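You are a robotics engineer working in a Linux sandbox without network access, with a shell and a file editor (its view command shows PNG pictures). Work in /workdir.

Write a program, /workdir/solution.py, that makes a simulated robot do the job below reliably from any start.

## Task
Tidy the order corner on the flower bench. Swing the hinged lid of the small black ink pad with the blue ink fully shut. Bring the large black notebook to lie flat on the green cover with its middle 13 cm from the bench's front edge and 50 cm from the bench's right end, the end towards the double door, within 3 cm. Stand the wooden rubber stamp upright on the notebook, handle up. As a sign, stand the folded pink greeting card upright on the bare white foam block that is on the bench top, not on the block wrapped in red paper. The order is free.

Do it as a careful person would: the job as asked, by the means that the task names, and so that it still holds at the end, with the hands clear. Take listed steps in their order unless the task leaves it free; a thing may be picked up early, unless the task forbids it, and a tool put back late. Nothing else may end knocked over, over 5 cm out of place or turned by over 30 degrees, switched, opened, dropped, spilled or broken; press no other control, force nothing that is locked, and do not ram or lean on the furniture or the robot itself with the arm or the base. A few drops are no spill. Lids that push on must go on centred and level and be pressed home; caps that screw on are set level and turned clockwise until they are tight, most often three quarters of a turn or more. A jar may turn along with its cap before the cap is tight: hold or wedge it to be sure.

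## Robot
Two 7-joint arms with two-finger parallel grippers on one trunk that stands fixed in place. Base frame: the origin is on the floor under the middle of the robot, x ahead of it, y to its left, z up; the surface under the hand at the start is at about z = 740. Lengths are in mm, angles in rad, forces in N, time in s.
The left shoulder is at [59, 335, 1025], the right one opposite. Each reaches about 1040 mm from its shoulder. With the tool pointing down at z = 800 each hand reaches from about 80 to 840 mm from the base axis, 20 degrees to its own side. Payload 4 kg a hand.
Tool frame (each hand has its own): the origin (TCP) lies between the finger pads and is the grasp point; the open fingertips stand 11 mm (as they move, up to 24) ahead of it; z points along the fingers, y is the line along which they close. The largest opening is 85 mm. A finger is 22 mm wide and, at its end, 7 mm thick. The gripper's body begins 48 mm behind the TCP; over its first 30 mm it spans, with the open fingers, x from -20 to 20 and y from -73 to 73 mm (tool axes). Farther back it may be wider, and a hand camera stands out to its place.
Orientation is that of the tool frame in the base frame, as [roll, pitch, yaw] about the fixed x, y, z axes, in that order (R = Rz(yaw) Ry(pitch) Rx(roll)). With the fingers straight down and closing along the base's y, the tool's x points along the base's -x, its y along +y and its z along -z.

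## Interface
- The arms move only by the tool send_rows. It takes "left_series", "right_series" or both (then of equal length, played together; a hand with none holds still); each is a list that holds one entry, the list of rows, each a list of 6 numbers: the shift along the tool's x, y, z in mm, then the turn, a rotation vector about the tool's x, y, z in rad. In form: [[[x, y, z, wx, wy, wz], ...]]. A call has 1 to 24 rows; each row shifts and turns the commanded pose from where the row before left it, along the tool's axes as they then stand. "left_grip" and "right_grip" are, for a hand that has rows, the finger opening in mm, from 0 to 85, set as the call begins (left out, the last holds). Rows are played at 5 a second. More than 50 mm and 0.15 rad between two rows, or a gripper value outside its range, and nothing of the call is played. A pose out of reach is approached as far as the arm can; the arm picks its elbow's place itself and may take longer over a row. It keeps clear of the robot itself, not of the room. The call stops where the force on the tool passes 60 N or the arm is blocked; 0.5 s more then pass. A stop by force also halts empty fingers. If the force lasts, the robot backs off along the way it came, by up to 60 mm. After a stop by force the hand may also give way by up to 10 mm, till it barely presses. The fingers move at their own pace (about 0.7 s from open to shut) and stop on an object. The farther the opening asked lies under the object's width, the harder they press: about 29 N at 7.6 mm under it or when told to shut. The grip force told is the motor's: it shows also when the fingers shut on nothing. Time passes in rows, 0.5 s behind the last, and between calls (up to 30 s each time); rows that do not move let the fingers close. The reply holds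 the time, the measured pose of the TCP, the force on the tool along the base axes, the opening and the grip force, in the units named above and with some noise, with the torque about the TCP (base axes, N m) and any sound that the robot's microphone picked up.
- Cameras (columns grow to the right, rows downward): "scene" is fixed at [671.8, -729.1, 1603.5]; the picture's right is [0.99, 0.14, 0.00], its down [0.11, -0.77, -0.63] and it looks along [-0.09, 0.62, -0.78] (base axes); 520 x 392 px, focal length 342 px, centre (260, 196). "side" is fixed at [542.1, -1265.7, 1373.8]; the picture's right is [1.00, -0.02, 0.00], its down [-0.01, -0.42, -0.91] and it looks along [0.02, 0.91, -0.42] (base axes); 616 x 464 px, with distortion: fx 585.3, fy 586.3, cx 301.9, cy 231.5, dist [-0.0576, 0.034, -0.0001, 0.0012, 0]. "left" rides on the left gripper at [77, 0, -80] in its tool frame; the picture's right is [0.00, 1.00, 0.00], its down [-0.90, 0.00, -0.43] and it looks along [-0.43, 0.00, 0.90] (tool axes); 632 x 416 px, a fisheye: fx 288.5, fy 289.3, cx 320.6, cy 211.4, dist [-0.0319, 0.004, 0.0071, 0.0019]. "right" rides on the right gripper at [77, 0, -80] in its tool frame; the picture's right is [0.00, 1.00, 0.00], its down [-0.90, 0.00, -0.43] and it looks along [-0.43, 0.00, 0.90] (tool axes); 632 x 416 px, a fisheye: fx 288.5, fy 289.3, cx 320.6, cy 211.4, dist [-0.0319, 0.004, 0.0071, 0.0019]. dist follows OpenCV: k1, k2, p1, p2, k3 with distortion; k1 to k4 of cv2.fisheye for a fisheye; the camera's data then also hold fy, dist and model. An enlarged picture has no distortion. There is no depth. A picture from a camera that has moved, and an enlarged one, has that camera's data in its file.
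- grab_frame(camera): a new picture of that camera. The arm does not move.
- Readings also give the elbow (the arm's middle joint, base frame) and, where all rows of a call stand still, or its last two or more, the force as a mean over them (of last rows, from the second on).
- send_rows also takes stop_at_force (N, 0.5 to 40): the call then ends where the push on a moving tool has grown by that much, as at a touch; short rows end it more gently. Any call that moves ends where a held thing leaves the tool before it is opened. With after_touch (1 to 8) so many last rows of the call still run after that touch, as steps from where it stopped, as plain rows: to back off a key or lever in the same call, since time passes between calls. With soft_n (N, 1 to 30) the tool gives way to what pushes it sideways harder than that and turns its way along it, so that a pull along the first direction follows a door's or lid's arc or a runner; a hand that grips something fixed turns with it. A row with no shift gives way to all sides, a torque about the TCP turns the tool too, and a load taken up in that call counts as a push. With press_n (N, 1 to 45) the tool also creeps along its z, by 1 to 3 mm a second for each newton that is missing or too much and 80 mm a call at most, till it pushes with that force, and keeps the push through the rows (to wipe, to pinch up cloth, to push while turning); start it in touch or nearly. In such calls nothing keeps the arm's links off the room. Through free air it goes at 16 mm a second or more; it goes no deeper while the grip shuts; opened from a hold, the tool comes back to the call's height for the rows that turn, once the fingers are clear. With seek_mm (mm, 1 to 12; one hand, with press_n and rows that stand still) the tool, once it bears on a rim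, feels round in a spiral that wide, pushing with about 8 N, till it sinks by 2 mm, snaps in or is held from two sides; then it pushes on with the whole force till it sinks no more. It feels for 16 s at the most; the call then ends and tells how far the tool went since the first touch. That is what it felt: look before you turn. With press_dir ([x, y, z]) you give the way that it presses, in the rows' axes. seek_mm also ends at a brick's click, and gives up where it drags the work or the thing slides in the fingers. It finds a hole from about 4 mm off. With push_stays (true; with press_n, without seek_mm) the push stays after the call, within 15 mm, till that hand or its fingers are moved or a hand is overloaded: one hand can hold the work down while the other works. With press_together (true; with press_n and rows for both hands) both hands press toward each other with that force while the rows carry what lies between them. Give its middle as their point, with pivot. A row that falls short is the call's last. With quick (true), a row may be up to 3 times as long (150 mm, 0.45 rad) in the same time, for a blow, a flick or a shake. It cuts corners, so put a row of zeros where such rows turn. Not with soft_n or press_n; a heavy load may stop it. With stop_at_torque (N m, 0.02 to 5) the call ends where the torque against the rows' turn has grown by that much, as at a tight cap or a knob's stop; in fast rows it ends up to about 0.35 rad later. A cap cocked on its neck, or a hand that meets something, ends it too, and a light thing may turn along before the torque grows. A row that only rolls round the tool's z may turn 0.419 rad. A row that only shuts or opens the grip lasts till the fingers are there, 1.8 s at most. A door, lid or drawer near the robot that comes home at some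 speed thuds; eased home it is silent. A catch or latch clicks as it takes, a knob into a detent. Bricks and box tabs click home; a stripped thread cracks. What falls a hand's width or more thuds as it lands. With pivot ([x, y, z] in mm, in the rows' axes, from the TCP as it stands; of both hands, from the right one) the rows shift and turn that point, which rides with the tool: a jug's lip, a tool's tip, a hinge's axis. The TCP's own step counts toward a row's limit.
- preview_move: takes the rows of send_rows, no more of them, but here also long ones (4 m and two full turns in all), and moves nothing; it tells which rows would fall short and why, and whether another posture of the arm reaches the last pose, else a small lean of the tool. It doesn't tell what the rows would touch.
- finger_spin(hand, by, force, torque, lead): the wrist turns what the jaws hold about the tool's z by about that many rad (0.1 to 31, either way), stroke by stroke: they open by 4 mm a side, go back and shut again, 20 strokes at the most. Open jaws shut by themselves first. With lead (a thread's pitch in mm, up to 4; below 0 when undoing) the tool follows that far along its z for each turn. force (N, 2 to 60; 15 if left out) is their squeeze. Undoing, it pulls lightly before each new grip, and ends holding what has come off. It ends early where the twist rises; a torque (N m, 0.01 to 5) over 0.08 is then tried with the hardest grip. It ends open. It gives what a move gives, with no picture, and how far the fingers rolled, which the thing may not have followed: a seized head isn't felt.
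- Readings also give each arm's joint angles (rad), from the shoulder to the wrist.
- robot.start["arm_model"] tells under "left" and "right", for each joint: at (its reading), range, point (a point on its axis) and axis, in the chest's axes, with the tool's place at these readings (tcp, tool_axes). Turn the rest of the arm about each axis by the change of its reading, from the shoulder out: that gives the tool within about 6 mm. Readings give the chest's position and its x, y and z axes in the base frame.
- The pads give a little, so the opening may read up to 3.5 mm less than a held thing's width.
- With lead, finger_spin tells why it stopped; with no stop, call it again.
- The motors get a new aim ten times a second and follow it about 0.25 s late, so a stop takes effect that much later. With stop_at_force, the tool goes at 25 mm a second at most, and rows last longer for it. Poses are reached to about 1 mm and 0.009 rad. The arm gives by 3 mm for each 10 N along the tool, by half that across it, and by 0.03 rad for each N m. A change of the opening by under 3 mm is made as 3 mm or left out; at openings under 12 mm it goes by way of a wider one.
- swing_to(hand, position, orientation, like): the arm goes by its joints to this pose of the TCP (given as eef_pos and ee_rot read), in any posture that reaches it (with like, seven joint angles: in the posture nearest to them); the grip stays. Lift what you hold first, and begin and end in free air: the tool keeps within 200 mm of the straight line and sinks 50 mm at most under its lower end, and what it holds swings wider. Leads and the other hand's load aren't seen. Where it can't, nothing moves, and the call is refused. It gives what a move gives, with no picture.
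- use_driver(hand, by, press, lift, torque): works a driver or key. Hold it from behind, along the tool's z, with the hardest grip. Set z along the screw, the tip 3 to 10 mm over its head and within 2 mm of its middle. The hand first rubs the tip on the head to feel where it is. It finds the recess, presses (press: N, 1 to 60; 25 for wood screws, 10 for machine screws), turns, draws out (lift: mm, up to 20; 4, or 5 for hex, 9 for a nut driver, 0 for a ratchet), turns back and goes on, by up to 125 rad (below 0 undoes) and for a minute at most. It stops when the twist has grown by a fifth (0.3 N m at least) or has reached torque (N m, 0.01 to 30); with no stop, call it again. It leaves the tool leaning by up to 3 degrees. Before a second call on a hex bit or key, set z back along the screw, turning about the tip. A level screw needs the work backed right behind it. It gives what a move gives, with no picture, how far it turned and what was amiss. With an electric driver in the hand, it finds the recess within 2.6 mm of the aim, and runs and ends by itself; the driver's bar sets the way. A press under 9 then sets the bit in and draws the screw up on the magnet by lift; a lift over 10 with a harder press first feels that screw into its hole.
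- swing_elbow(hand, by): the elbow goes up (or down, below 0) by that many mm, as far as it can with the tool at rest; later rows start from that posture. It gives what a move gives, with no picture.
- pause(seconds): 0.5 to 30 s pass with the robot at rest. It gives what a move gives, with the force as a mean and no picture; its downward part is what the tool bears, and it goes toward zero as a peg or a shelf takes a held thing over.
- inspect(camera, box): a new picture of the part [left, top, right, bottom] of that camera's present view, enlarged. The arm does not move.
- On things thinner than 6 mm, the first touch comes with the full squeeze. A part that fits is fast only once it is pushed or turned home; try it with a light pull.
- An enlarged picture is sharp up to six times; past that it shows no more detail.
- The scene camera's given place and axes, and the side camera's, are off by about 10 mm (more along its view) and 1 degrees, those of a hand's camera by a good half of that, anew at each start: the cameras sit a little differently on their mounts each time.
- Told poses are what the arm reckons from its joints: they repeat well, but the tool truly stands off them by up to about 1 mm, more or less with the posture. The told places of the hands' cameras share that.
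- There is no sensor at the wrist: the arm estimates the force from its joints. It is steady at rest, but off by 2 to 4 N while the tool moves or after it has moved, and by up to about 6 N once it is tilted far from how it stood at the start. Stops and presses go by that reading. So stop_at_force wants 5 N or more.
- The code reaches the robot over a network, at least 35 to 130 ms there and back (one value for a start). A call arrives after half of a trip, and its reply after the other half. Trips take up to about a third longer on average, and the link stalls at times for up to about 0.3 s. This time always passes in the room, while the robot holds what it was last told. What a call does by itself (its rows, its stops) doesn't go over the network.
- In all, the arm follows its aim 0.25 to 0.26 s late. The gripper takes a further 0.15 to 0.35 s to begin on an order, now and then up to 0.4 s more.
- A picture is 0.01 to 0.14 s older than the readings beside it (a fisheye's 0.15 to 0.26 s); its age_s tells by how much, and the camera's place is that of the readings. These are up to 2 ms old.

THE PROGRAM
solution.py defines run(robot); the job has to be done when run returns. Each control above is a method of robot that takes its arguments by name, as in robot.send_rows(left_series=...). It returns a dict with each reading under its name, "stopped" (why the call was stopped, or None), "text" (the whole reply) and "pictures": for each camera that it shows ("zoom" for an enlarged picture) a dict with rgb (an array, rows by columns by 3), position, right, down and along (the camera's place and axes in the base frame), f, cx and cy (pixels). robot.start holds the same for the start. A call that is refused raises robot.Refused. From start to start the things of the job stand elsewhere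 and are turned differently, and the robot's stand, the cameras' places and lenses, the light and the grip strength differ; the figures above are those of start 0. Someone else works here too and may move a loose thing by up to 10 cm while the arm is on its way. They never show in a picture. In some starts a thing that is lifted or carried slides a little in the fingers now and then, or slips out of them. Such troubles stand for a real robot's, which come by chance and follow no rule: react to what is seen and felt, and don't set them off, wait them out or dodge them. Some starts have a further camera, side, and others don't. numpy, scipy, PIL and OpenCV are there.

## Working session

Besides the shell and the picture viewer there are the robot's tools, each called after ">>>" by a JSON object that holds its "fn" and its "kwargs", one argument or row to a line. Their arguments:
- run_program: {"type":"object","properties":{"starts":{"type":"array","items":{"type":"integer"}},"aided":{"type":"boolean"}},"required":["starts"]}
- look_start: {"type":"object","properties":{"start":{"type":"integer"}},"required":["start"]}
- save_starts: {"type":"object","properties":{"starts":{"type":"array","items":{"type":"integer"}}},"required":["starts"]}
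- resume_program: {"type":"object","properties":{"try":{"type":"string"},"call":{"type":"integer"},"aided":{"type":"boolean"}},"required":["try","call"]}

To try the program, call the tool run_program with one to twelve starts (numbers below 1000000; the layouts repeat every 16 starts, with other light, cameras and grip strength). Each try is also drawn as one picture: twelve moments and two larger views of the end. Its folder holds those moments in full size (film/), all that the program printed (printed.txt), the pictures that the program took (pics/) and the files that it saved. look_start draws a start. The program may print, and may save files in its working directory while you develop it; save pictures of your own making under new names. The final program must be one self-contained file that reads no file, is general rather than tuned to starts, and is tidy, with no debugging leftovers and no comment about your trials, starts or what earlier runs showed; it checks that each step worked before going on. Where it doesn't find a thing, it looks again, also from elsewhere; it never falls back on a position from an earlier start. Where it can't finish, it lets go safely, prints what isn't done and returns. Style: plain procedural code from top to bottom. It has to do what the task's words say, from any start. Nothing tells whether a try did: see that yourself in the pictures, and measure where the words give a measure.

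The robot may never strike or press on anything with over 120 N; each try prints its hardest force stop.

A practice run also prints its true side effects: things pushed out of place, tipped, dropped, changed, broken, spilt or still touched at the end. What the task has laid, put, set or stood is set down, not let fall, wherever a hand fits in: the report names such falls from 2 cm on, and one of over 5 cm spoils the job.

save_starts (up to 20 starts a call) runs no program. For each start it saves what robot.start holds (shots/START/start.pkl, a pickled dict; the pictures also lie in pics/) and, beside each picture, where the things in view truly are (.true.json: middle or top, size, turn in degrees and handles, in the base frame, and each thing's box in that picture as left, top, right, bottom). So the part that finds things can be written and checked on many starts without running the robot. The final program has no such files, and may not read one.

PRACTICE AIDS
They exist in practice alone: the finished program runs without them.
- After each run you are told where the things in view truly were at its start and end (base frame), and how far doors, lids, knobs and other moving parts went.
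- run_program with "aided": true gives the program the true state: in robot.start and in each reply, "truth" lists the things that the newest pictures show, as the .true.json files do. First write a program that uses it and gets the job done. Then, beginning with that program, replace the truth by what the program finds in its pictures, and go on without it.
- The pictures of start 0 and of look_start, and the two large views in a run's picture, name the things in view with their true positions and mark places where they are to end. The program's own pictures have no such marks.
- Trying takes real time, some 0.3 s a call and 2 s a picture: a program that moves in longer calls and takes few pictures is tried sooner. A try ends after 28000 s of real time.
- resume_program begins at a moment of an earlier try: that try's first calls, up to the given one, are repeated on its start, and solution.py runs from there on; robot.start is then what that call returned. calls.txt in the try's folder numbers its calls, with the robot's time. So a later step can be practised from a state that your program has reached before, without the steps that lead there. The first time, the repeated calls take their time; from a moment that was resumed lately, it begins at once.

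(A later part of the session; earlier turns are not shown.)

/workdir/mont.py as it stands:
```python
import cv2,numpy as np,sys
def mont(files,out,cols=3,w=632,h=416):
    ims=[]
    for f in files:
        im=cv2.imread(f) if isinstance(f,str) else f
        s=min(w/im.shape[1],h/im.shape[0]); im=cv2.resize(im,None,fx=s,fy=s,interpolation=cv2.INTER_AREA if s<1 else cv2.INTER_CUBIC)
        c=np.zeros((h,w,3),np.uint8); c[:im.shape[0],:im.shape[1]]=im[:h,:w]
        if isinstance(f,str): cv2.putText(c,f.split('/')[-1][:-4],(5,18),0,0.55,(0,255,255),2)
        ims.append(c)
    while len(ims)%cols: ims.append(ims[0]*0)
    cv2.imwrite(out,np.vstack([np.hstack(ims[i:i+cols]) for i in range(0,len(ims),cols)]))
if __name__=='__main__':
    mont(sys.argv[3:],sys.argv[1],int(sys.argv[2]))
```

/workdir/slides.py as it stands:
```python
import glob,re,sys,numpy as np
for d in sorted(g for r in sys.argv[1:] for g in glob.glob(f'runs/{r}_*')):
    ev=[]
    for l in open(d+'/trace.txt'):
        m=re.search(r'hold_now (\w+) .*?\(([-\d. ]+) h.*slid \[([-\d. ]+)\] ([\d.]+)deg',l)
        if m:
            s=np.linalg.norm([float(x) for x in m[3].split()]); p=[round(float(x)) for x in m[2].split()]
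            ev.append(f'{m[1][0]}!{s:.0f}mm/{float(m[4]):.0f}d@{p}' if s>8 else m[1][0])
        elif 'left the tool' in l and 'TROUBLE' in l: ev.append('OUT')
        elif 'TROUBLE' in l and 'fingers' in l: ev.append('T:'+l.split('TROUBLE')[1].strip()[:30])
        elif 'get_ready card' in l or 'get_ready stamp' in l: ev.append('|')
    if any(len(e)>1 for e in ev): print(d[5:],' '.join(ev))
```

```bash
cd /workdir && grep -h -c FORCED runs/031_*/trace.txt; python3 slides.py 031; awk '/get_ready stamp/{p=1} p' runs/031_start249/trace.txt | grep -v "travel\|still_there.*True\|TRUE notebook\|plan_tr\|pause" | cut -c1-150 | head -70
```

```text
2
2
3
031_start229 | c c!20mm/2d@[623, 503, 750] c | c c c c c | s s s s
031_start249 | c c c | c c c c c | s OUT | s | s s s
 334.6 #192 get_ready stamp right hold [ 0.  0. 54.] z [ 0.17  0.3  -0.94] x [-0.47 -0.81 -0.34] goal (465.8 -31.3 753.0 h89 l0) [3.6s]
 338.6 #194    send_rows right 16 {'stop_at_force': 8} [405.0, -407.7, 874.2] F [-0.1, -0.9, 0.4] gap 60.0  
 341.1 #196    send_rows right 9 {'stop_at_force': 8} [396.0, -402.3, 845.7] F [-1.1, -0.4, -0.4] gap 59.5  
 343.5 #198    send_rows right 8 {'stop_at_force': 8} [386.5, -399.8, 820.2] F [-1.2, 0.8, 0.1] gap 59.5  
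 345.9 #200    send_rows right 8 {'stop_at_force': 8} [377.1, -395.7, 794.8] F [0.2, -0.6, 0.1] gap 60.0  
 348.0 #202    send_rows right 4 {'right_grip': 0.0} [377.2, -395.7, 795.1] F [-0.1, -0.7, 0.8] gap 31.2  
 349.8 #203      TRUE stamp [380.0, -397.0, 798.0, -83.0, 0.0] 
 349.8 #203    send_rows right 6 {} [377.8, -395.9, 814.3] F [-1.4, 0.4, -1.3] gap 31.2  
 349.8 #205 hold_now stamp [74, 75] 0.97 (376.4 -396.9 757.9 h98 l1) slid [1.  0.7 1. ] 1.4deg 
 352.4 #206      TRUE stamp [438.0, -344.0, 765.0, -87.0, 73.0] 
 352.4 #206    send_rows right 13 {} [397.1, -311.9, 816.6] F [-1.5, -0.1, -0.1] gap 0.0 STOP stopped in row 9 (right hand): the held thing left the t
 352.4 #206 !!!! TROUBLE the right hand was stopped: stopped in row 9 (right hand): the held thing left the tool; the commanded pose is now the measur
 352.4 #206 attempt stand_stamp -> None [6.1s]
 353.4 #207      TRUE stamp [443.0, -344.0, 756.0, -87.0, 89.0] 
 356.0 #208    send_rows right 10 {} [420.9, -322.6, 892.2] F [-2.2, 1.5, -0.5] gap 0.0  
 357.3 #209    send_rows right 4 {} [420.3, -323.4, 940.5] F [-1.2, -0.1, 0.0] gap 0.0  
 357.3 #209 attempt withdraw -> None 
 367.5 #216 still_there stamp [77] False [0.0] (376.4 -396.9 740.0 h98 l0) 
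 375.1 #219 detect stamp [77, 78] rests1 0.52 (437.4 -337.3 740.0 h172 l0) 
 375.1 #219 detect stamp [77, 78] rests2 0.97 (403.6 -346.3 756.0 h93 l90) [2.9s]
 388.3 #223    send_rows right 4 {'right_grip': 60.0} [327.7, -312.7, 987.7] F [-1.0, -0.4, 0.4] gap 60.5  
 395.1 #226 get_ready stamp right hold [ 0. 12. 65.] z [-0.   -0.94 -0.34] x [ 0.   -0.34  0.94] goal (466.3 -30.8 753.0 h43 l0) 
 400.5 #228    send_rows right 21 {'stop_at_force': 8} [499.6, -347.5, 848.3] F [-0.8, 0.8, 0.5] gap 60.5  
 403.5 #230    send_rows right 9 {'stop_at_force': 8} [489.5, -342.5, 819.3] F [-0.7, 0.5, -0.4] gap 60.5  
 406.0 #232    send_rows right 8 {'stop_at_force': 8} [476.0, -341.1, 794.9] F [-0.7, 0.2, 1.1] gap 60.5  
 408.5 #234    send_rows right 8 {'stop_at_force': 8} [469.5, -342.1, 769.2] F [-0.9, -0.7, 0.2] gap 60.5  
 410.7 #236    send_rows right 4 {'right_grip': 0.0} [469.7, -342.3, 769.5] F [-0.6, -0.7, 0.3] gap 31.5  
 413.3 #237      TRUE stamp [443.0, -344.0, 799.0, -87.0, 86.0] 
 413.3 #237    send_rows right 10 {} [469.4, -342.2, 813.2] F [-1.6, -0.2, -0.5] gap 31.5  
 413.3 #239 hold_now stamp [84, 85] 0.90 (404.3 -348.0 797.3 h94 l87) slid [ 0.   0.3 -0. ] 1.5deg 
 413.3 #239 FORCED shallow stamp
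 418.1 #240      TRUE stamp [482.0, -200.0, 813.0, -96.0, 41.0] 
 418.1 #240    send_rows right 19 {} [464.7, -186.0, 853.7] F [0.6, -1.3, 0.0] gap 30.8  
 418.1 #242 hold_now UNSEEN stamp [86, 87] 0.56 
 420.7 #243      TRUE stamp [483.0, -200.0, 833.0, -96.0, 41.0] 
 420.7 #243    send_rows right 7 {} [466.0, -186.1, 873.4] F [-0.1, -1.0, -0.6] gap 30.8  
 420.7 #245 hold_now UNSEEN stamp [88, 89] 0.57 
 420.7 #245 attempt stand_stamp -> None [10.3s]
 426.3 #247      TRUE stamp [482.0, -200.0, 802.0, -96.0, 43.0] 
 426.3 #247    send_rows right 24 {'stop_at_force': 6} [464.6, -186.1, 841.6] F [-1.4, -1.8, 0.2] gap 30.8 STOP stopped in row 16 (right hand): the fo
 428.3 #248      TRUE lid [531.0, -260.0, 760.0, 0.0, 0.0] 
 428.3 #248      TRUE stamp [456.0, -182.0, 756.0, -110.0, 89.0] 
 428.3 #248      TRUE pad [532.0, -260.0, 747.0, -1.0, 0.0] 
 428.3 #248    send_rows right 4 {'right_grip': 64.0} [465.7, -185.9, 841.8] F [-1.7, -2.0, 0.1] gap 64.8  
 431.1 #249    send_rows right 11 {} [439.1, -159.0, 912.7] F [-1.4, -2.2, -0.6] gap 64.8  
 432.5 #250    send_rows right 4 {} [439.5, -159.1, 940.4] F [0.4, -0.3, -1.3] gap 64.8  
 432.5 #250 attempt withdraw -> None 
 454.4 #262 still_there stamp [91] False [0.37] (428.1 -183.7 756.0 h68 l44) 
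 468.2 #266 detect stamp [91, 92] rests1 0.59 (467.3 -182.3 740.0 h166 l0) 
 468.2 #266 detect stamp [91, 92] rests2 0.99 (494.3 -197.7 755.6 h-111 l89) [2.8s]
 488.2 #271    send_rows right 4 {'right_grip': 60.0} [390.2, -400.2, 1089.6] F [0.0, -1.1, -0.6] gap 60.8  
 497.9 #274 get_ready stamp right hold [ 0. 12. 65.] z [-0.   -0.94 -0.34] x [ 0.   -0.34  0.94] goal (466.8 -30.3 753.0 h-141 l0) [3.6s]
 503.2 #276    send_rows right 22 {'stop_at_force': 8} [397.6, -161.8, 845.3] F [0.7, -1.9, 0.0] gap 60.8  
 505.7 #278    send_rows right 8 {'stop_at_force': 8} [412.9, -163.9, 821.5] F [-1.3, -2.0, -0.4] gap 60.8  
 508.2 #280    send_rows right 8 {'stop_at_force': 8} [422.6, -167.1, 795.4] F [0.6, -1.0, -1.6] gap 60.8  
 510.7 #282    send_rows right 8 {'stop_at_force': 8} [431.3, -171.4, 768.8] F [-0.8, -2.5, -1.2] gap 60.8  
 512.9 #284    send_rows right 4 {'right_grip': 0.0} [431.3, -171.3, 769.1] F [-0.7, -2.5, -0.9] gap 31.5  
 515.3 #285      TRUE stamp [456.0, -182.0, 797.0, -111.0, 89.0] 
 515.3 #285    send_rows right 9 {} [430.8, -171.9, 810.4] F [-0.9, -1.0, -0.9] gap 31.5  
 515.3 #287 hold_now stamp [98, 99] 0.91 (492.1 -197.2 795.3 h-111 l88) slid [-2.   0.   1.5] 3.1deg 
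 520.3 #288      TRUE stamp [468.0, -30.0, 812.0, -143.0, 1.0] 
 520.3 #288    send_rows right 19 {} [475.4, -39.6, 839.6] F [-2.5, 0.7, -1.5] gap 31.5  
 520.3 #290 hold_now stamp [100, 101] 0.95 (467.1 -29.9 772.8 h-141 l0) slid [ 0. -0. -0.] 0.0deg 
 522.5 #291      TRUE stamp [467.0, -31.0, 800.0, -143.0, 1.0] 
 522.5 #291    send_rows right 5 {'stop_at_force': 6} [474.4, -40.2, 828.5] F [-2.2, 1.4, 0.1] gap 31.5  
 522.5 #293 hold_now stamp [102, 103] 0.96 (467.2 -31.1 763.3 h-140 l1) slid [ 1.5  0.3 -1. ] 0.9deg 
 525.5 #294      TRUE stamp [466.0, -31.0, 792.0, -143.0, 0.0] 
 525.5 #294    send_rows right 7 {'stop_at_force': 6} [474.2, -40.5, 820.0] F [-2.7, 0.3, 0.4] gap 31.5 STOP stopped in row 7 (right hand): the force 
 527.2 #295    send_rows right 4 {'right_grip': 64.0} [474.2, -40.5, 820.0] F [-2.8, 0.1, -0.3] gap 64.0  
 530.0 #296    send_rows right 11 {} [521.2, -97.9, 850.4] F [-3.0, 0.4, -0.3] gap 64.0  
```

```bash
cd /workdir && cat mk.sh && wc -l p1_base.py p2_see.py p3_jobs.py && cat p3_jobs.py
```

```text
cd /workdir
if [ "$1" = final ]; then cat p1_base.py p2_see.py p3_jobs.py > solution.py; else cat p1_base.py p2_see.py p3_jobs.py p4_dev.py > solution.py; fi
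python3 -m pyflakes solution.py 2>/dev/null | grep -v redefinition; python3 -c "import ast;ast.parse(open('solution.py').read())"; wc -l solution.py
  381 p1_base.py
  427 p2_see.py
  540 p3_jobs.py
 1348 total


def right_way_up(views, pose):
    """A fallen card's pose, turned end for end if need be: the greeting is on the panel at -y."""
    def lettering(card, side):
        panel, dark, seen = card @ card_panel(side), 0, 0
        middle_part = [polygon([(18, 0, 35), (87, 0, 35), (87, 0, 113), (18, 0, 113)])]
        for view in views:
            towards = view["pose"][:3, 3] - apply(panel, (52, 0, 74))
            if side * panel[:3, 1] @ towards > 0.35 * np.linalg.norm(towards):
                red = view["rgb"][outline(view, middle_part, panel) & ~view["arms"] & view["lens"], 0]
                dark, seen = dark + (red < 0.7 * np.median(np.r_[red, 0])).sum(), seen + len(red)
        return dark / seen - 0.008 if seen > 200 else 0.0

    flipped = pose @ shift(z=CARD_HEIGHT) @ turn("x", 180)
    return pose if lettering(pose, -1) >= lettering(pose, 1) else flipped


# ---------------------------------------------------------------- looking

def guise(name):
    """An open ink pad is known by its ink."""
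    return "ink" if name == "pad" and W["lid angle"] else name


def still_there(name, views):
    """Refit a thing at its last place. False if it is no longer there."""
    before = W["things"][name]
    pose = fit(guise(name), views, before, askew=fallen(before))
    distance, angle = apart(before, pose)
    if distance > 20 or angle > 15 or likeness(guise(name), views, pose) < GOOD_FIT:
        return False
    if any(0 <= likeness(guise(name), [view], pose) < 0.4 for view in views):
        return False
    W["things"][name] = pose
    return True


def recognise_pad(views):
    """Fit the ink pad, open by its ink or, once its hinge side is known, with its lid down."""
    pose, alike = detect("ink", views)
    if alike >= GOOD_FIT:
        for _ in range(2):
            W["things"]["pad"], W["lid angle"] = open_lid(views, pose)
            for view in views:
                del view["ink"]
            pose = W["things"]["pad"] = fit("ink", views, W["things"]["pad"])
        W["lid felt shut"] = False
    elif "pad" in W["things"]:
        pose, alike = detect("pad", views)
        if alike >= GOOD_FIT:
            W["things"]["pad"] = min((pose, pose @ turn("z", 180)), key=lambda pad: apart(pad, W["things"]["pad"])[1])
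            W["lid angle"] = 0
    return alike >= GOOD_FIT


def recognise(name, views):
    """Fit a thing anywhere in the views, also fallen over, and note where it is."""
    if name == "pad":
        return recognise_pad(views)
    pose, alike = detect(name, views)
    if name in FALLEN and alike < 0.95:
        lying, lying_alike = detect(name, views, FALLEN[name])
        better = lying_alike > alike + 0.03
        if better and (alike < GOOD_FIT or np.linalg.norm(middle(name, lying) - middle(name, pose)) < SIZE[name][2]):
            pose, alike = right_way_up(views, lying) if name == "card" else lying, lying_alike
    if alike >= GOOD_FIT:
        W["things"][name] = pose
    return alike >= GOOD_FIT


def survey():
    """Calibrate both hand cameras over the cover, then measure the bench and find the things."""
    first = [picture(hand) for hand in HANDS]
    W["gain"] = {view["hand"]: grey_balance(view) for view in first}
    W["bench"] = rough_bench(first)
    tour = [(146, 0, 240, 0, 0), (106, 60, 260, 0, -20), (126, 0, 220, 110, 0), (80, -40, 205, 170, 0),
            (160, 50, 210, 60, -10), (110, -40, 230, 220, 0), (140, -60, 210, 20, -15), (110, 70, 220, 140, -10)]
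    changes = [(up, swivel, eased) for up in (0, 25) for swivel in (0, -25, 25) for eased in (0, 0.5, 1)]
    views = {}
    for hand, length, inwards in (("right", 220, 1), ("left", 690, -1)):
        views[hand] = []
        for depth, aside, height, heading, tilt in tour:
            place = W["bench"] @ shift(depth, length + inwards * aside, height)
            place_hand(hand, [place @ shift(z=up) @ pointing(heading + swivel, tilt * (1 - eased))
                              for up, swivel, eased in changes], np.abs(changes) @ (0.08, 0.08, 4))
            views[hand].append(picture(hand))
            if len(views[hand]) >= 4 and calibrate(hand, views[hand]):
                break
        else:
            raise RuntimeError(f"the {hand} camera could not be calibrated")
        views[hand] = [mounted(view, W["mount"][hand]) for view in views[hand]]
    W["bench"] = measure_bench(views["right"] + views["left"])
    for name in ("foam", "pad", "notebook", "stamp", "card"):
        for hand in HANDS[::-1] if name in ("pad", "stamp") else HANDS:
            if recognise(name, views[hand][:4]):
                break
    return True


def hand_for(point):
    """The hand on this point's side."""
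    return HANDS[int(point[1] < -110)]


def look_at(point, earlier=()):
    """A picture of a point, taken by a free hand from another side than the earlier ones."""
    hand = hand_for(point)
    if W["at work"]:
        hand = other_hand(W["at work"])
    elif offset(pose_of(other_hand(hand)), shift(*point)) < min(200, offset(pose_of(hand), shift(*point))):
        hand = other_hand(hand)
    poses = [raised(shift(*point) @ pointing(heading, tilt, roll) @ shift(z=-distance))
             for heading in range(0, 360, 30) for tilt, roll, distance in
             ((0, 0, 230), (25, 0, 230), (35, 180, 230), (50, 180, 330))]
    cameras = np.array([apply(pose, (77, 0, -80)) for pose in poses])
    costs = np.linalg.norm(cameras - point, axis=1) / 150
    for view in earlier:
        costs += np.maximum(0, 300 - np.linalg.norm(cameras - view["pose"][:3, 3], axis=1)) / 50
    place_hand(hand, poses, costs)
    return picture(hand)


def watch(hand, point):
    """Have the idle hand look at a point from its own side, well out of the other's way."""
    inwards = -1 if hand == "left" else 1
    poses = [raised(shift(*point) @ pointing(inwards * heading, tilt, roll) @ shift(z=-distance))
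             for heading in (45, 60, 75, 90) for tilt, roll in ((55, 180), (65, 180), (50, 0))
             for distance in (420, 480)]
    place_hand(hand, poses, np.array([abs(pose[1, 3] - point[1]) < 280 for pose in poses]) * 2.0)


def find(name):
    """A thing's pose: seen at its last place, or from other sides, or in a search along the bench."""
    views = []
    if name in W["things"]:
        place = middle(name, W["things"][name])
        for _ in range(4):
            views.append(look_at(place, views))
            if still_there(name, views) if len(views) == 1 else recognise(name, views[-2:]):
                return W["things"][name]
    for depth, length in ((170, 1000), (170, 750), (420, 850), (170, 480), (170, 180)):
        place = apply(W["bench"], (depth, length, 40))
        views = [look_at(place)]
        if recognise(name, views + [look_at(place, views)]):
            return W["things"][name]
    raise RuntimeError(f"the {name} is not to be seen")


def rests_on(name, below):
    """Whether a thing stands upright near the middle of another's top."""
    local = np.linalg.inv(W["things"][below]) @ W["things"][name]
    return lean_of(local) < 5 and abs(local[2, 3] - SIZE[below][2]) < 6 and np.linalg.norm(local[:2, 3]) < 25


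# ---------------------------------------------------------------- reaching, carrying and setting down

def fine(path, count):
    return [pose for a, b in zip(path, path[1:]) for pose in line(a, b, count)]


def descent(tool):
    """The way from a safe height to a tool pose, ending along the fingers."""
    return [raised(shift(z=40) @ tool @ shift(z=-85)), tool @ shift(z=-85), tool]


def approach(hand, name, contact):
    """Lead the hand down to a pose given in a thing's frame, in stages, checking on the thing at each."""
    W["at work"] = hand
    for short in (None, 85, 55, 28, 0):
        if short is not None:
            reach(hand, [W["things"][name] @ contact @ shift(z=-short)], 5, stop_at_force=8)
        views = [picture(side) for side in HANDS if side == hand or name == "card"]
        require(still_there(name, views), f"the {name} is not where it was")


def back_off(hand):
    away = pose_of(hand) @ shift(z=-80)
    move(hand, [away], 10)
    move(hand, [raised(away)])
    W["at work"] = None


def get_ready(name, plan, watched):
    """Bring a hand to the start of its best way, the other watching. Gives the hand and the way."""
    first = "left" if name == "card" else hand_for(W["things"][name][:3, 3])
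    for hand, watching in ((first, True), (first, False), (other_hand(first), False)):
        if watching:
            attempt(watch, other_hand(hand), watched)
        else:
            attempt(park, other_hand(hand))
        joints, costs, ways = plan(hand)
        if np.isfinite(costs).any():
            set_grip(hand, OPENING[name])
            return hand, ways[travel(hand, joints, costs)]
    raise RuntimeError(f"no hand can get at the {name}")


def plan_stroke(hand, name, strokes, penalties):
    """Postures, costs and strokes for pushing a thing with shut fingers. Strokes are in its frame."""
    tools = [[W["things"][name] @ pose for pose in stroke] for stroke in strokes]
    paths = np.array([fine(descent(path[0]) + path[1:], 4) for path in tools])
    index, joints = postures(hand, np.array([descent(path[0])[0] for path in tools]))
    _, costs = follow(hand, joints, paths[index], 0.0, touched=name, held=name)
    return joints, costs + np.array(penalties)[index], [strokes[i] for i in index]


def grasps(name):
    """Tool poses in a thing's frame by which it can be held, and a penalty for each."""
    pose = W["things"][name]
    if name == "stamp" and not fallen(pose):
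        return [(shift(z=54) @ pointing(heading, tilt), tilt / 20) for heading in range(0, 360, 30) for tilt in (0, 20)]
    if name == "stamp":
        return [(shift(z=61) @ pointing(heading, tilt, roll) @ shift(z=-13), tilt / 60)
                for heading in range(0, 360, 90) for tilt in (40, 55, 70, 90, 115) for roll in (0, 180)]
    if fallen(pose):
        side = max((-1, 1), key=lambda side: (pose @ card_panel(side))[2, 0])
        holds = [(20, 122), (35, 120), (50, 116), (70, 110), (90, 108), (60, 76), (85, 76)]
        holds += [(180 - tilt, CARD_HEIGHT - height) for tilt, height in holds]
        return [(card_panel(side) @ shift(84, 2 * side, height) @ pointing(180, tilt, roll), tilt / 100)
                for tilt, height in holds for roll in (0, 180)]
    holds = [(0, 80, 24, 0.6), (15, 80, 24, 0.4), (25, 82, 25, 0.2), (35, 82, 27, 0.0), (45, 82, 30, 0.0),
             (60, 84, 34, 0.4), (75, 86, 40, 0.8), (90, 86, 45, 1.0)]
    holds = [(180, *hold) for hold in holds] + [(0, 12, 82, 20, 1.0), (0, 25, 84, 12, 2.5)]
    return [(card_panel(side) @ shift(along, 0, CARD_HEIGHT - depth) @ pointing(heading, tilt, roll),
             penalty + 0.4 * (roll == 0))
            for side in (-1, 1) for roll in (0, 180) for heading, tilt, along, depth, penalty in holds]


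def floor_under(name, pose, margin):
    """The height of the highest thing that is under a carried thing or within this margin of it."""
    shadow = apply(pose, np.concatenate(FACES[name])) * (1, 1, 0)
    boxes = [tray_box()] + [thing_box(other) for other in W["things"] if other != name]
    return max([TABLE] + [frame[2, 3] + high[2] for frame, low, high in boxes
                          if box_distance(shadow + (0, 0, frame[2, 3]), frame, low, high).min() < margin])


def carry_path(name, start, goal, count=16):
    """Poses of a carried thing, from over its start to over its goal, low above what lies between."""
    centre = shift(z=SIZE[name][2] / 2)
    path = [start] + [pose @ np.linalg.inv(centre) for pose in line(start @ centre, goal @ centre, count)]
    return [shift(z=floor_under(name, pose, 40) + CARRY_HEIGHT[name] - foot(name, pose)) @ pose for pose in path]


def next_leg(path):
    """The first part of a carrying path: short, and ending before a step up onto something high."""
    leg = path[:1 + len(path) // (int(offset(path[0], path[-1]) / 170) + 1)]
    for i in range(1, len(leg)):
        if leg[i][2, 3] - leg[i - 1][2, 3] > 20 and offset(leg[0], leg[i - 1]) > 40:
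            return leg[:i]
    return leg


def standing(name, place, heading):
    return shift(*place) @ turn("z", heading) @ shift(-4 if name == "card" else 0)


def top_of(name):
    return apply(W["things"][name], (0, 0, SIZE[name][2]))


def free_spots(name, shunned):
    """Three places on the front of the bench, well apart, that are near a thing and have room around them."""
    spots = apply(W["bench"], [(depth, length, 0) for depth in (110, 160, 210, 260) for length in range(100, 1001, 30)])
    boxes = [thing_box(other) for other in W["things"] if other != name] + list(shunned)
    room = np.min([box_distance(spots, *box) for box in boxes + room_boxes()], axis=0)
    costs, chosen = np.linalg.norm(spots - W["things"][name][:3, 3], axis=1) + 20 * np.maximum(90 - room, 0), []
    for _ in range(3):
        chosen.append(spots[np.argmin(costs)])
        costs[np.linalg.norm(spots - chosen[-1], axis=1) < 110] = np.inf
    return chosen


def destinations(name, below, shunned):
    """Lists of (pose, penalty) to set a thing down in, best kind first: on the thing below, stood aside, laid aside."""
    start = W["things"][name]
    if below:
        yield [(standing(name, top_of(below), heading_of(start) + by), abs(by) / 200) for by in range(-170, 171, 20)]
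    spots = list(enumerate(free_spots(name, shunned)))
    yield [(standing(name, spot, heading), rank + abs(heading - 180) / 20 * (name == "card"))
           for rank, spot in spots for heading in range(0, 360, 30)]
    if fallen(start):
        x, y, _ = start[:3, 0 if name == "card" else 2]
        lying = turn("z", -np.degrees(np.arctan2(y, x))) @ shift(*-start[:3, 3]) @ start
        yield [(shift(*spot) @ turn("z", heading) @ at_rest(name, lying), rank + abs(heading - 210) / 20)
               for rank, spot in spots for heading in range(120, 301, 30)]


def plan_transfer(hand, name, below, shunned):
    """Postures, costs and (grasp, goal) pairs for taking a thing to the best kind of destination within reach."""
    start, gap = W["things"][name], OPENING[name]
    holds, penalties = map(np.array, zip(*grasps(name)))
    descents = [descent(start @ hold) for hold in holds]
    hold, joints = postures(hand, np.array([path[0] for path in descents]))
    gripping, costs = follow(hand, joints, np.array([fine(path, 3) for path in descents])[hold], gap, touched=name)
    for choices in destinations(name, below, shunned) if np.isfinite(costs).any() else ():
        carries = np.array([carry_path(name, start, goal) + [goal] for goal, _ in choices])
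        pick, goal = np.nonzero(np.isfinite(costs)[:, None] & np.ones(len(choices), bool))
        paths = carries[goal] @ holds[hold[pick], None]
        paths = np.concatenate([paths, paths[:, -1:] @ shift(z=-40), paths[:, -1:] @ shift(z=-80)], axis=1)
        table = np.full((len(joints), len(choices)), np.inf)
        table[pick, goal] = follow(hand, gripping[pick], paths, gap, touched=name, held=name)[1]
        table += (costs + penalties[hold])[:, None] + [penalty for _, penalty in choices]
        if np.isfinite(table).any():
            return joints, table.min(axis=1), list(zip(holds[hold], carries[table.argmin(axis=1), -1]))
    return joints, costs + np.inf, []


def hold_now(hand, name, hold, views):
    """The tool's pose in the held thing's frame, if that is seen. It may have swivelled and slid, hardly upwards."""
    require(gap_of(hand) > HOLD[name][0], f"the {name} is not in the fingers")
    tool = pose_of(hand)
    W["things"][name] = tool @ np.linalg.inv(hold)
    areas = [max(800, outline(view, FACES[name], W["things"][name]).sum()) for view in views]
    down = -np.array([tool[2, 0], 0, tool[2, 2], 0, 0])

    def placed(p):
        return tool @ shift(p[0], p[1] / 3, p[2]) @ turn("y", p[3]) @ turn("z", p[4] / 2) @ np.linalg.inv(hold)

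    def score(p):
        unlikely = np.linalg.norm(p) / 350 + max(0, -p @ down) / 80
        return sum(overlap(name, [view], placed(p)) / area for view, area in zip(views, areas)) - unlikely

    slid = max((down * distance for distance in range(0, 56, 4)), key=score)
    pose = placed(slid + climb(lambda p: score(slid + p), 5, 4.0, 0.5))
    if likeness(name, views, pose) < 0.6:
        return None
    W["things"][name] = pose
    return np.linalg.inv(pose) @ tool


def check_hold(hand, name, hold):
    """The present hold and the views that show it. A thing that has slid and caught on something is lifted clear."""
    wedged = gap_of(hand) > HOLD[name][1]
    for lifted in (wedged, True):
        if lifted:
            reach(hand, [shift(z=CARRY_HEIGHT[name]) @ pose_of(hand)], 5)
        views = [picture(side) for side in HANDS]
        seen = hold_now(hand, name, hold, views)
        if seen is not None:
            return seen, views
    raise RuntimeError(f"the {name} is not seen in the fingers")


def let_go(hand, name, tool):
    """Lower a held thing until it bears or the tool is at this pose, and open the fingers."""
    move(hand, [tool], 2.5, stop_at_force=6)
    set_grip(hand, OPENING[name] + 4)
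    W["held"] = None


def carry(hand, name, hold, goal, below):
    """Bring a held thing over its goal in short legs, seeing after each how it hangs, and set it down."""
    first_hold, lowered = hold, False
    for _ in range(14):
        hold, views = check_hold(hand, name, hold)
        spot = shift(*W["things"][name][:2, 3], TABLE) @ turn("z", heading_of(W["things"][name]))
        shallow = apart(first_hold, hold)[0] > 18 and not fallen(W["things"][name])
        if below and shallow and floor_under(name, spot, 10) == TABLE:
            goal, below = spot, None        # set it down right here, for a new grip
        if below and not lowered and offset(W["things"][name], goal) < 30:
            place = top_of(below)
            if not still_there(below, views):
                find(below)
            goal = shift(*(top_of(below) - place)) @ goal
        error = np.linalg.inv(goal) @ W["things"][name]
        if offset(W["things"][name], goal) > 12 or lean_of(error) > 8 or abs(heading_of(error)) > 20:
            reach(hand, [pose @ hold for pose in next_leg(carry_path(name, W["things"][name], goal))], 12)
            lowered = False
        elif not lowered:
            move(hand, [shift(z=9) @ goal @ hold], 4, stop_at_force=6)
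            lowered = True
        else:
            let_go(hand, name, shift(z=-2) @ goal @ hold)
            W["things"][name] = goal
            return
    raise RuntimeError(f"the {name} does not come to rest over its place")


def transfer(name, below=None, shunned=()):
    """Take the card or the stamp and stand it on another thing or, failing that, put it aside for a better grip."""
    hand, (hold, goal) = get_ready(name, lambda side: plan_transfer(side, name, below, shunned), top_of(below or name))
    approach(hand, name, hold)
    set_grip(hand, 0)
    W["held"] = name
    require(HOLD[name][0] < gap_of(hand) < HOLD[name][1], f"the fingers did not close well on the {name}")
    start = W["things"][name]
    hold = np.linalg.inv(start) @ pose_of(hand)
    reach(hand, [carry_path(name, start, start, 1)[0] @ hold], 6)
    carry(hand, name, hold, goal, below if below and offset(goal, W["things"][below]) < 10 else None)
    back_off(hand)


def withdraw():
    """After a trouble, set down what is still held and draw the working hand back."""
    hand, name = W["at work"], W["held"]
    if hand and name:
        call("pause", seconds=0.5)
        if gap_of(hand) > HOLD[name][0]:
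            let_go(hand, name, shift(z=-80) @ pose_of(hand))
        pose = W["things"][name]
        if not fallen(pose):
            pose = shift(*pose[:3, 3]) @ turn("z", heading_of(pose))
        W["things"][name], W["held"] = settled(name, pose), None
    if hand:
        back_off(hand)


# ---------------------------------------------------------------- the jobs: each gives True if it sees its work done

def shut_lid():
    pad = find("pad")
    if W["lid felt shut"]:
        return True
    widest = min(150, max(110, W["lid angle"]) + 15 * W["troubles"])
    edge = apply(turn("y", widest), (-SIZE["pad"][0], 0, 0))
    sweep = [(edge[0] + 38, edge[2] - 16)] + LID_SWEEP
    strokes = [[shift(*HINGE) @ shift(behind, 0, above) @ pointing(*lean) @ shift(z=-TIP) for behind, above in sweep]
               for lean in ((0, 0), (0, 12), (20, 0), (-20, 0))]
    hand, stroke = get_ready("pad", lambda side: plan_stroke(side, "pad", strokes, (0, 1.5, 2, 2)), pad[:3, 3])
    approach(hand, "pad", stroke[0])
    path = [W["things"]["pad"] @ pose for pose in stroke]
    reach(hand, path[1:], 4, stop_at_force=12)
    touched = move(hand, [shift(z=-14) @ path[-1]], 0.7, stop_at_force=6)
    fingertips = apply(pose_of(hand), [(-11, 0, TIP), (11, 0, TIP)])[:, 2].min()
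    require(touched and abs(fingertips - TABLE - SIZE["pad"][2]) < 2.5, "the lid was not felt shut")
    W["lid angle"], W["lid felt shut"] = 0, True
    back_off(hand)
    return False


def stand_card():
    find("foam")
    find("card")
    if rests_on("card", "foam"):
        return True
    transfer("card", "foam")
    return False


def room_beside(name, notebooks):
    """The least distance on the bench top between a thing and the notebook at these poses."""
    if name not in W["things"]:
        return np.inf
    shadow = apply(W["things"][name], np.concatenate(FACES[name])) * (1, 1, 0) + (0, 0, TABLE)
    return min(box_distance(shadow, pose, (-80, -105, -200), (80, 105, 200)).min() for pose in notebooks)


def lay_notebook():
    notebook = find("notebook")
    asked = apply(W["bench"], (*NOTEBOOK_PLACE, 0))
    goals = [shift(*(asked - notebook[:3, 3])) @ shift(x, y) @ notebook for x, y in ((0, 0), (-3, 8), (-6, 16))]
    goal = max(goals, key=lambda pose: min(room_beside("pad", [pose]), 4))
    loaded = "stamp" in W["things"] and rests_on("stamp", "notebook")
    if apart(notebook, goal)[0] < 9 or loaded and np.linalg.norm(notebook[:3, 3] - asked) < 22:
        return True
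    way = [notebook] + line(notebook, goal, 8)
    find("stamp")
    if room_beside("stamp", way) < 6:
        transfer("stamp", shunned=[(pose, *thing_box("notebook")[1:]) for pose in way])
        return False
    slide = np.linalg.inv(notebook) @ goal
    leans = [(heading, 0) for heading in range(0, 360, 30)]
    strokes = [[pose @ shift(z=SIZE["notebook"][2] + TIP + 8) @ pointing(*lean) for pose in (np.eye(4), slide)]
               for lean in leans]
    hand, stroke = get_ready("notebook", lambda side: plan_stroke(side, "notebook", strokes, np.zeros(12)), asked)
    approach(hand, "notebook", stroke[0])
    touched = move(hand, [shift(z=-16) @ pose_of(hand)], 2, stop_at_force=6)
    require(touched and abs(pose_of(hand)[2, 3] - TIP - top_of("notebook")[2]) < 5, "the notebook was not felt")
    move(hand, [pose_of(hand)], press_n=12)
    slide = shift(*(goal - W["things"]["notebook"])[:3, 3])
    end = slide @ pose_of(hand)
    stopped = move(hand, [end], 9, press_n=12) or move(hand, [end], 2, press_n=12)
    W["things"]["notebook"] = slide @ W["things"]["notebook"]
    require(not stopped, f"the notebook did not slide: {stopped}")
    back_off(hand)
    return False


def stand_stamp():
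    if not lay_notebook():
        return False
    find("stamp")
    if rests_on("stamp", "notebook"):
        return True
    transfer("stamp", "notebook")
    return False


def attempt(step, *arguments):
    """Run a step and give its answer. After a trouble, say what it was and give None."""
    try:
        return step(*arguments)
    except (RuntimeError, ValueError, cv2.error, W["robot"].Refused) as trouble:
        print(f"{step.__name__}: {trouble}")
        W["troubles"] += 1
        return None


def park_both():
    for hand in HANDS + HANDS[:1]:
        attempt(park, hand)


def persist(job):
    """Repeat a job until it sees its work done. Gives how often it had to act, or None if it gave up."""
    W["troubles"] = 0
    for count in range(6):
        done = attempt(job)
        if done:
            return count
        if done is None:
            attempt(withdraw)
            if W["troubles"] > 1:
                park_both()
    return None


def work():
    """Go round the jobs until a round finds nothing to do. Gives those that are not done."""
    jobs = {"shut the ink pad's lid": shut_lid, "stand the card on the foam block": stand_card,
            "lay the notebook in its place": lay_notebook, "stand the stamp on the notebook": stand_stamp}
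    if persist(survey) is None:
        return list(jobs)
    for _ in range(3):
        counts = {words: persist(job) for words, job in jobs.items()}
        if all(count == 0 for count in counts.values()):
            break
    park_both()
    return [words for words, count in counts.items() if count is None]


def run(robot):
    W.clear()
    W.update({"robot": robot, "reading": dict(robot.start), "things": {}, "lid angle": 0, "lid felt shut": False,
              "arm": {hand: arm_model(robot.start, hand) for hand in HANDS},
              "mount": {hand: np.zeros(6) for hand in HANDS},
              "at work": None, "held": None, "troubles": 0, "dice": np.random.default_rng(0)})
    left = work()
    print("Not done: " + "; ".join(left) if left else "All done.")
```

```bash
cd /workdir && cat off.py | head -40; OMP_NUM_THREADS=1 python3 off.py runs/031_start249 v/a.png raw:86 raw:87 raw:88 raw:89; grep -n "" runs/031_start249/trace.txt | sed -n '/not seen/,+3p' | head; grep -n "hold" runs/031_start249/trace.txt | tail -30
```

```text
import pickle,time,sys
exec(open('/workdir/p1_base.py').read()+open('/workdir/p2_see.py').read()+open('/workdir/p3_jobs.py').read())
from mont import mont
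D={}
def load(d):
    D.update(pickle.load(open(d+'/views.pkl','rb'))); W.update(D['W']); W['dice']=np.random.default_rng(0); W['troubles']=0
def V(n):
    s=D['views'][n]; v=dict(s); v['rgb']=s['rgb'].astype(np.float32); sh=v['rgb'].shape[:2]
    v=mounted(v,W['mount'][v['hand']]); v['pixels']=np.dstack(np.indices(sh)[::-1])
    v['lens']=np.linalg.norm((v['pixels']-v['centre'])/v['focal'],axis=-1)<1.05
    v['arms']=np.unpackbits(s['arms'])[:sh[0]*sh[1]].reshape(sh)>0
    W['reading']=dict(s['reading']); W['things']=dict(s['things']); W['lid angle']=s['lid'] if not isinstance(s['lid'],str) else 110
    for k in('reading','things','lid'): v.pop(k)
    return v
def over(name,v,pose,plain=False):
    e=evidence(v,name); im=v['rgb'].copy()*1.2
    if not plain: im[e==0]*=0.5; im[e>0]=im[e>0]*0.6+[0,100,100]
    if pose is not None:
        o=outline(v,FACES[name],pose).astype(np.uint8); im[(cv2.dilate(o,np.ones((3,3)))-o)>0]=[255,0,0]
    im=np.ascontiguousarray(np.clip(im,0,255).astype(np.uint8)[...,::-1]); cv2.putText(im,str(v.get('n','')),(5,18),0,0.6,(0,255,255),2)
    return im
if __name__=='__main__':
    load(sys.argv[1]); ims=[]
    for a in sys.argv[3:]:
        name,n=a.split(':'); v=V(int(n)); v['n']=n
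        if name=='raw': ims.append(np.ascontiguousarray(v['rgb'].astype(np.uint8)[...,::-1])); continue
        pose=W['things'].get('pad' if name=='ink' else name)
        if n and int(n)+1<len(D['views']): 
            for k in (1,2):
                q=D['views'][min(int(n)+k,len(D['views'])-1)]['things'].get('pad' if name=='ink' else name)
                if q is not None and pose is not None and likeness(name,[v],q)>likeness(name,[v],pose): pose=q
        if pose is not None: print(a,round(likeness(name,[v],pose),2))
        ims.append(over(name,v,pose))
    mont(ims,sys.argv[2],min(3,len(ims)))
63: 144.6 #67 get_ready card left hold [ 26.  22. 124.] z [-0.25 -0.07 -0.97] x [-0.93 -0.27  0.26] goal (814.7 271.7 786.0 h140 l0) [3.1s]
76: 159.7 #85 hold_now card [29, 30] 0.88 (514.2 496.7 768.2 h130 l1) slid [0.9 2.2 0.2] 0.6deg 
79: 163.7 #88 hold_now card [31, 32] 0.92 (606.8 426.6 784.2 h133 l0) slid [-1.  -0.  -0.5] 0.0deg 
83: 167.0 #91 hold_now card [33, 34] 0.88 (607.1 426.7 749.2 h133 l1) slid [ 1.  0. -0.] 1.0deg 
98: 212.0 #108 get_ready card left hold [ 26.  22. 124.] z [-0.25 -0.07 -0.97] x [-0.93 -0.27  0.26] goal (815.3 271.4 786.0 h144 l0) [4.3s]
111: 227.5 #126 hold_now card [47, 48] 0.94 (607.3 427.8 783.4 h134 l1) slid [-0.6  1.  -0.1] 0.6deg 
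114: 231.6 #129 hold_now card [49, 50] 0.95 (686.3 368.1 783.5 h138 l0) slid [0.5 0.3 0. ] 0.5deg 
117: 237.0 #132 hold_now card [51, 52] 0.97 (814.3 272.0 814.7 h143 l0) slid [-1.   0.  -0.5] 0.5deg 
121: 239.8 #135 hold_now card [53, 54] 0.97 (813.9 272.5 795.2 h145 l0) slid [-0.   0.2 -0. ] 0.2deg 
125: 242.5 #138 hold_now card [55, 56] 0.98 (814.2 272.6 823.2 h145 l0) slid [0. 0. 0.] 0.2deg 
175: 334.6 #192 get_ready stamp right hold [ 0.  0. 54.] z [ 0.17  0.3  -0.94] x [-0.47 -0.81 -0.34] goal (465.8 -31.3 753.0 h89 l0) [3.6s]
188: 349.8 #205 hold_now stamp [74, 75] 0.97 (376.4 -396.9 757.9 h98 l1) slid [1.  0.7 1. ] 1.4deg 
208: 395.1 #226 get_ready stamp right hold [ 0. 12. 65.] z [-0.   -0.94 -0.34] x [ 0.   -0.34  0.94] goal (466.3 -30.8 753.0 h43 l0) 
221: 413.3 #239 hold_now stamp [84, 85] 0.90 (404.3 -348.0 797.3 h94 l87) slid [ 0.   0.3 -0. ] 1.5deg 
225: 418.1 #242 hold_now UNSEEN stamp [86, 87] 0.56 
228: 420.7 #245 hold_now UNSEEN stamp [88, 89] 0.57 
252: 497.9 #274 get_ready stamp right hold [ 0. 12. 65.] z [-0.   -0.94 -0.34] x [ 0.   -0.34  0.94] goal (466.8 -30.3 753.0 h-141 l0) [3.6s]
265: 515.3 #287 hold_now stamp [98, 99] 0.91 (492.1 -197.2 795.3 h-111 l88) slid [-2.   0.   1.5] 3.1deg 
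268: 520.3 #290 hold_now stamp [100, 101] 0.95 (467.1 -29.9 772.8 h-141 l0) slid [ 0. -0. -0.] 0.0deg 
272: 522.5 #293 hold_now stamp [102, 103] 0.96 (467.2 -31.1 763.3 h-140 l1) slid [ 1.5  0.3 -1. ] 0.9deg 
```

View /workdir/v/a.png

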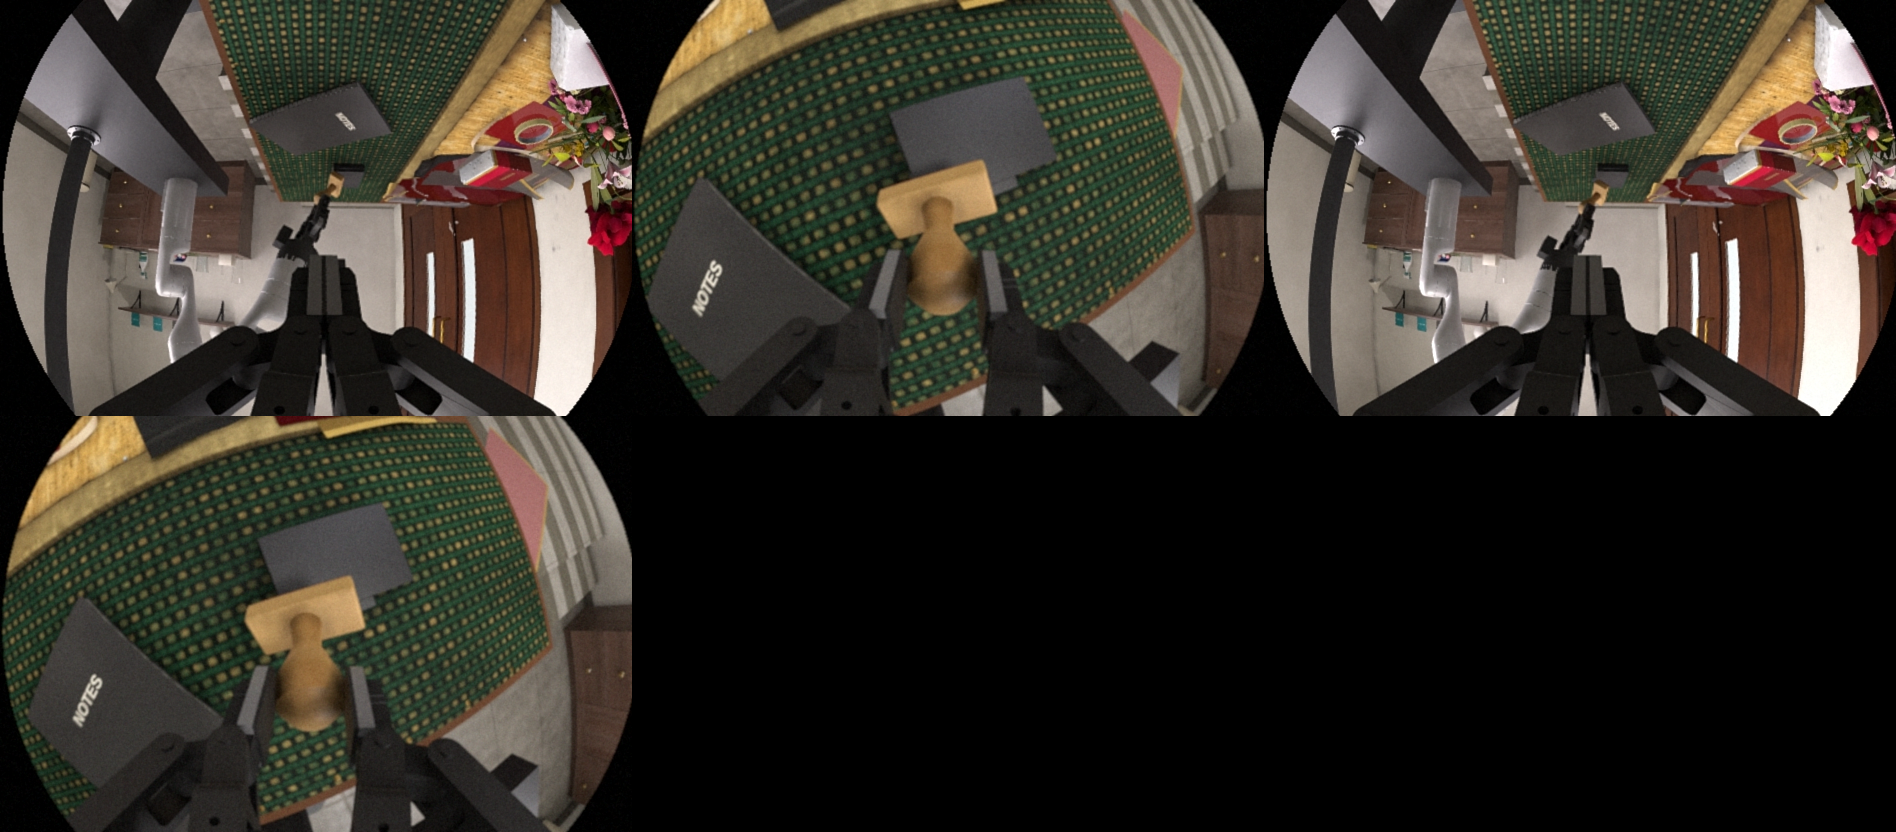

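```bash
cd /workdir && OMP_NUM_THREADS=1 python3 off.py runs/031_start249 v/a.png stamp:85 stamp:87 stamp:89 stamp:84 stamp:86 raw:85; sed -n 205,232p runs/031_start249/trace.txt | cut -c1-220
```

```text
stamp:85 0.82
stamp:87 0.39
stamp:89 0.33
stamp:84 0.44
stamp:86 0.11
 385.8 #222 plan_transfer right stamp 10 ways 
 388.3 #223    send_rows right 4 {'right_grip': 60.0} [327.7, -312.7, 987.7] F [-1.0, -0.4, 0.4] gap 60.5  
 395.1 #226 travel right to [498.0, -340.3, 940.5] q [-0.19, 0.68, -0.32, 1.32, 0.19, 1.52, -0.09] cost 4.8 of 10 
 395.1 #226 get_ready stamp right hold [ 0. 12. 65.] z [-0.   -0.94 -0.34] x [ 0.   -0.34  0.94] goal (466.3 -30.8 753.0 h43 l0) 
 395.1 #227 still_there stamp [79] True [0.97] (403.6 -345.1 757.5 h91 l91) 
 400.5 #228    send_rows right 21 {'stop_at_force': 8} [499.6, -347.5, 848.3] F [-0.8, 0.8, 0.5] gap 60.5  
 400.5 #229 still_there stamp [80] True [0.99] (403.6 -346.3 758.2 h93 l92) 
 403.5 #230    send_rows right 9 {'stop_at_force': 8} [489.5, -342.5, 819.3] F [-0.7, 0.5, -0.4] gap 60.5  
 403.5 #231 still_there stamp [81] True [0.98] (402.6 -346.8 753.8 h93 l88) 
 406.0 #232    send_rows right 8 {'stop_at_force': 8} [476.0, -341.1, 794.9] F [-0.7, 0.2, 1.1] gap 60.5  
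 406.0 #233 still_there stamp [82] True [0.98] (404.2 -347.5 755.4 h94 l88) 
 408.5 #234    send_rows right 8 {'stop_at_force': 8} [469.5, -342.1, 769.2] F [-0.9, -0.7, 0.2] gap 60.5  
 408.5 #235 still_there stamp [83] True [0.97] (404.2 -347.9 755.3 h94 l88) 
 410.7 #236    send_rows right 4 {'right_grip': 0.0} [469.7, -342.3, 769.5] F [-0.6, -0.7, 0.3] gap 31.5  
 413.3 #237      TRUE stamp [443.0, -344.0, 799.0, -87.0, 86.0] 
 413.3 #237    send_rows right 10 {} [469.4, -342.2, 813.2] F [-1.6, -0.2, -0.5] gap 31.5  
 413.3 #239 hold_now stamp [84, 85] 0.90 (404.3 -348.0 797.3 h94 l87) slid [ 0.   0.3 -0. ] 1.5deg 
 413.3 #239 FORCED shallow stamp
 418.1 #240      TRUE stamp [482.0, -200.0, 813.0, -96.0, 41.0] 
 418.1 #240    send_rows right 19 {} [464.7, -186.0, 853.7] F [0.6, -1.3, 0.0] gap 30.8  
 418.1 #242 hold_now UNSEEN stamp [86, 87] 0.56 
 420.7 #243      TRUE stamp [483.0, -200.0, 833.0, -96.0, 41.0] 
 420.7 #243    send_rows right 7 {} [466.0, -186.1, 873.4] F [-0.1, -1.0, -0.6] gap 30.8  
 420.7 #245 hold_now UNSEEN stamp [88, 89] 0.57 
 420.7 #245 attempt stand_stamp -> None [10.3s]
 426.3 #247      TRUE stamp [482.0, -200.0, 802.0, -96.0, 43.0] 
 426.3 #247    send_rows right 24 {'stop_at_force': 6} [464.6, -186.1, 841.6] F [-1.4, -1.8, 0.2] gap 30.8 STOP stopped in row 16 (right hand): the force on the tool change ['stopped in row 16 (right hand): the force on 
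 428.3 #248      TRUE lid [531.0, -260.0, 760.0, 0.0, 0.0] 
```

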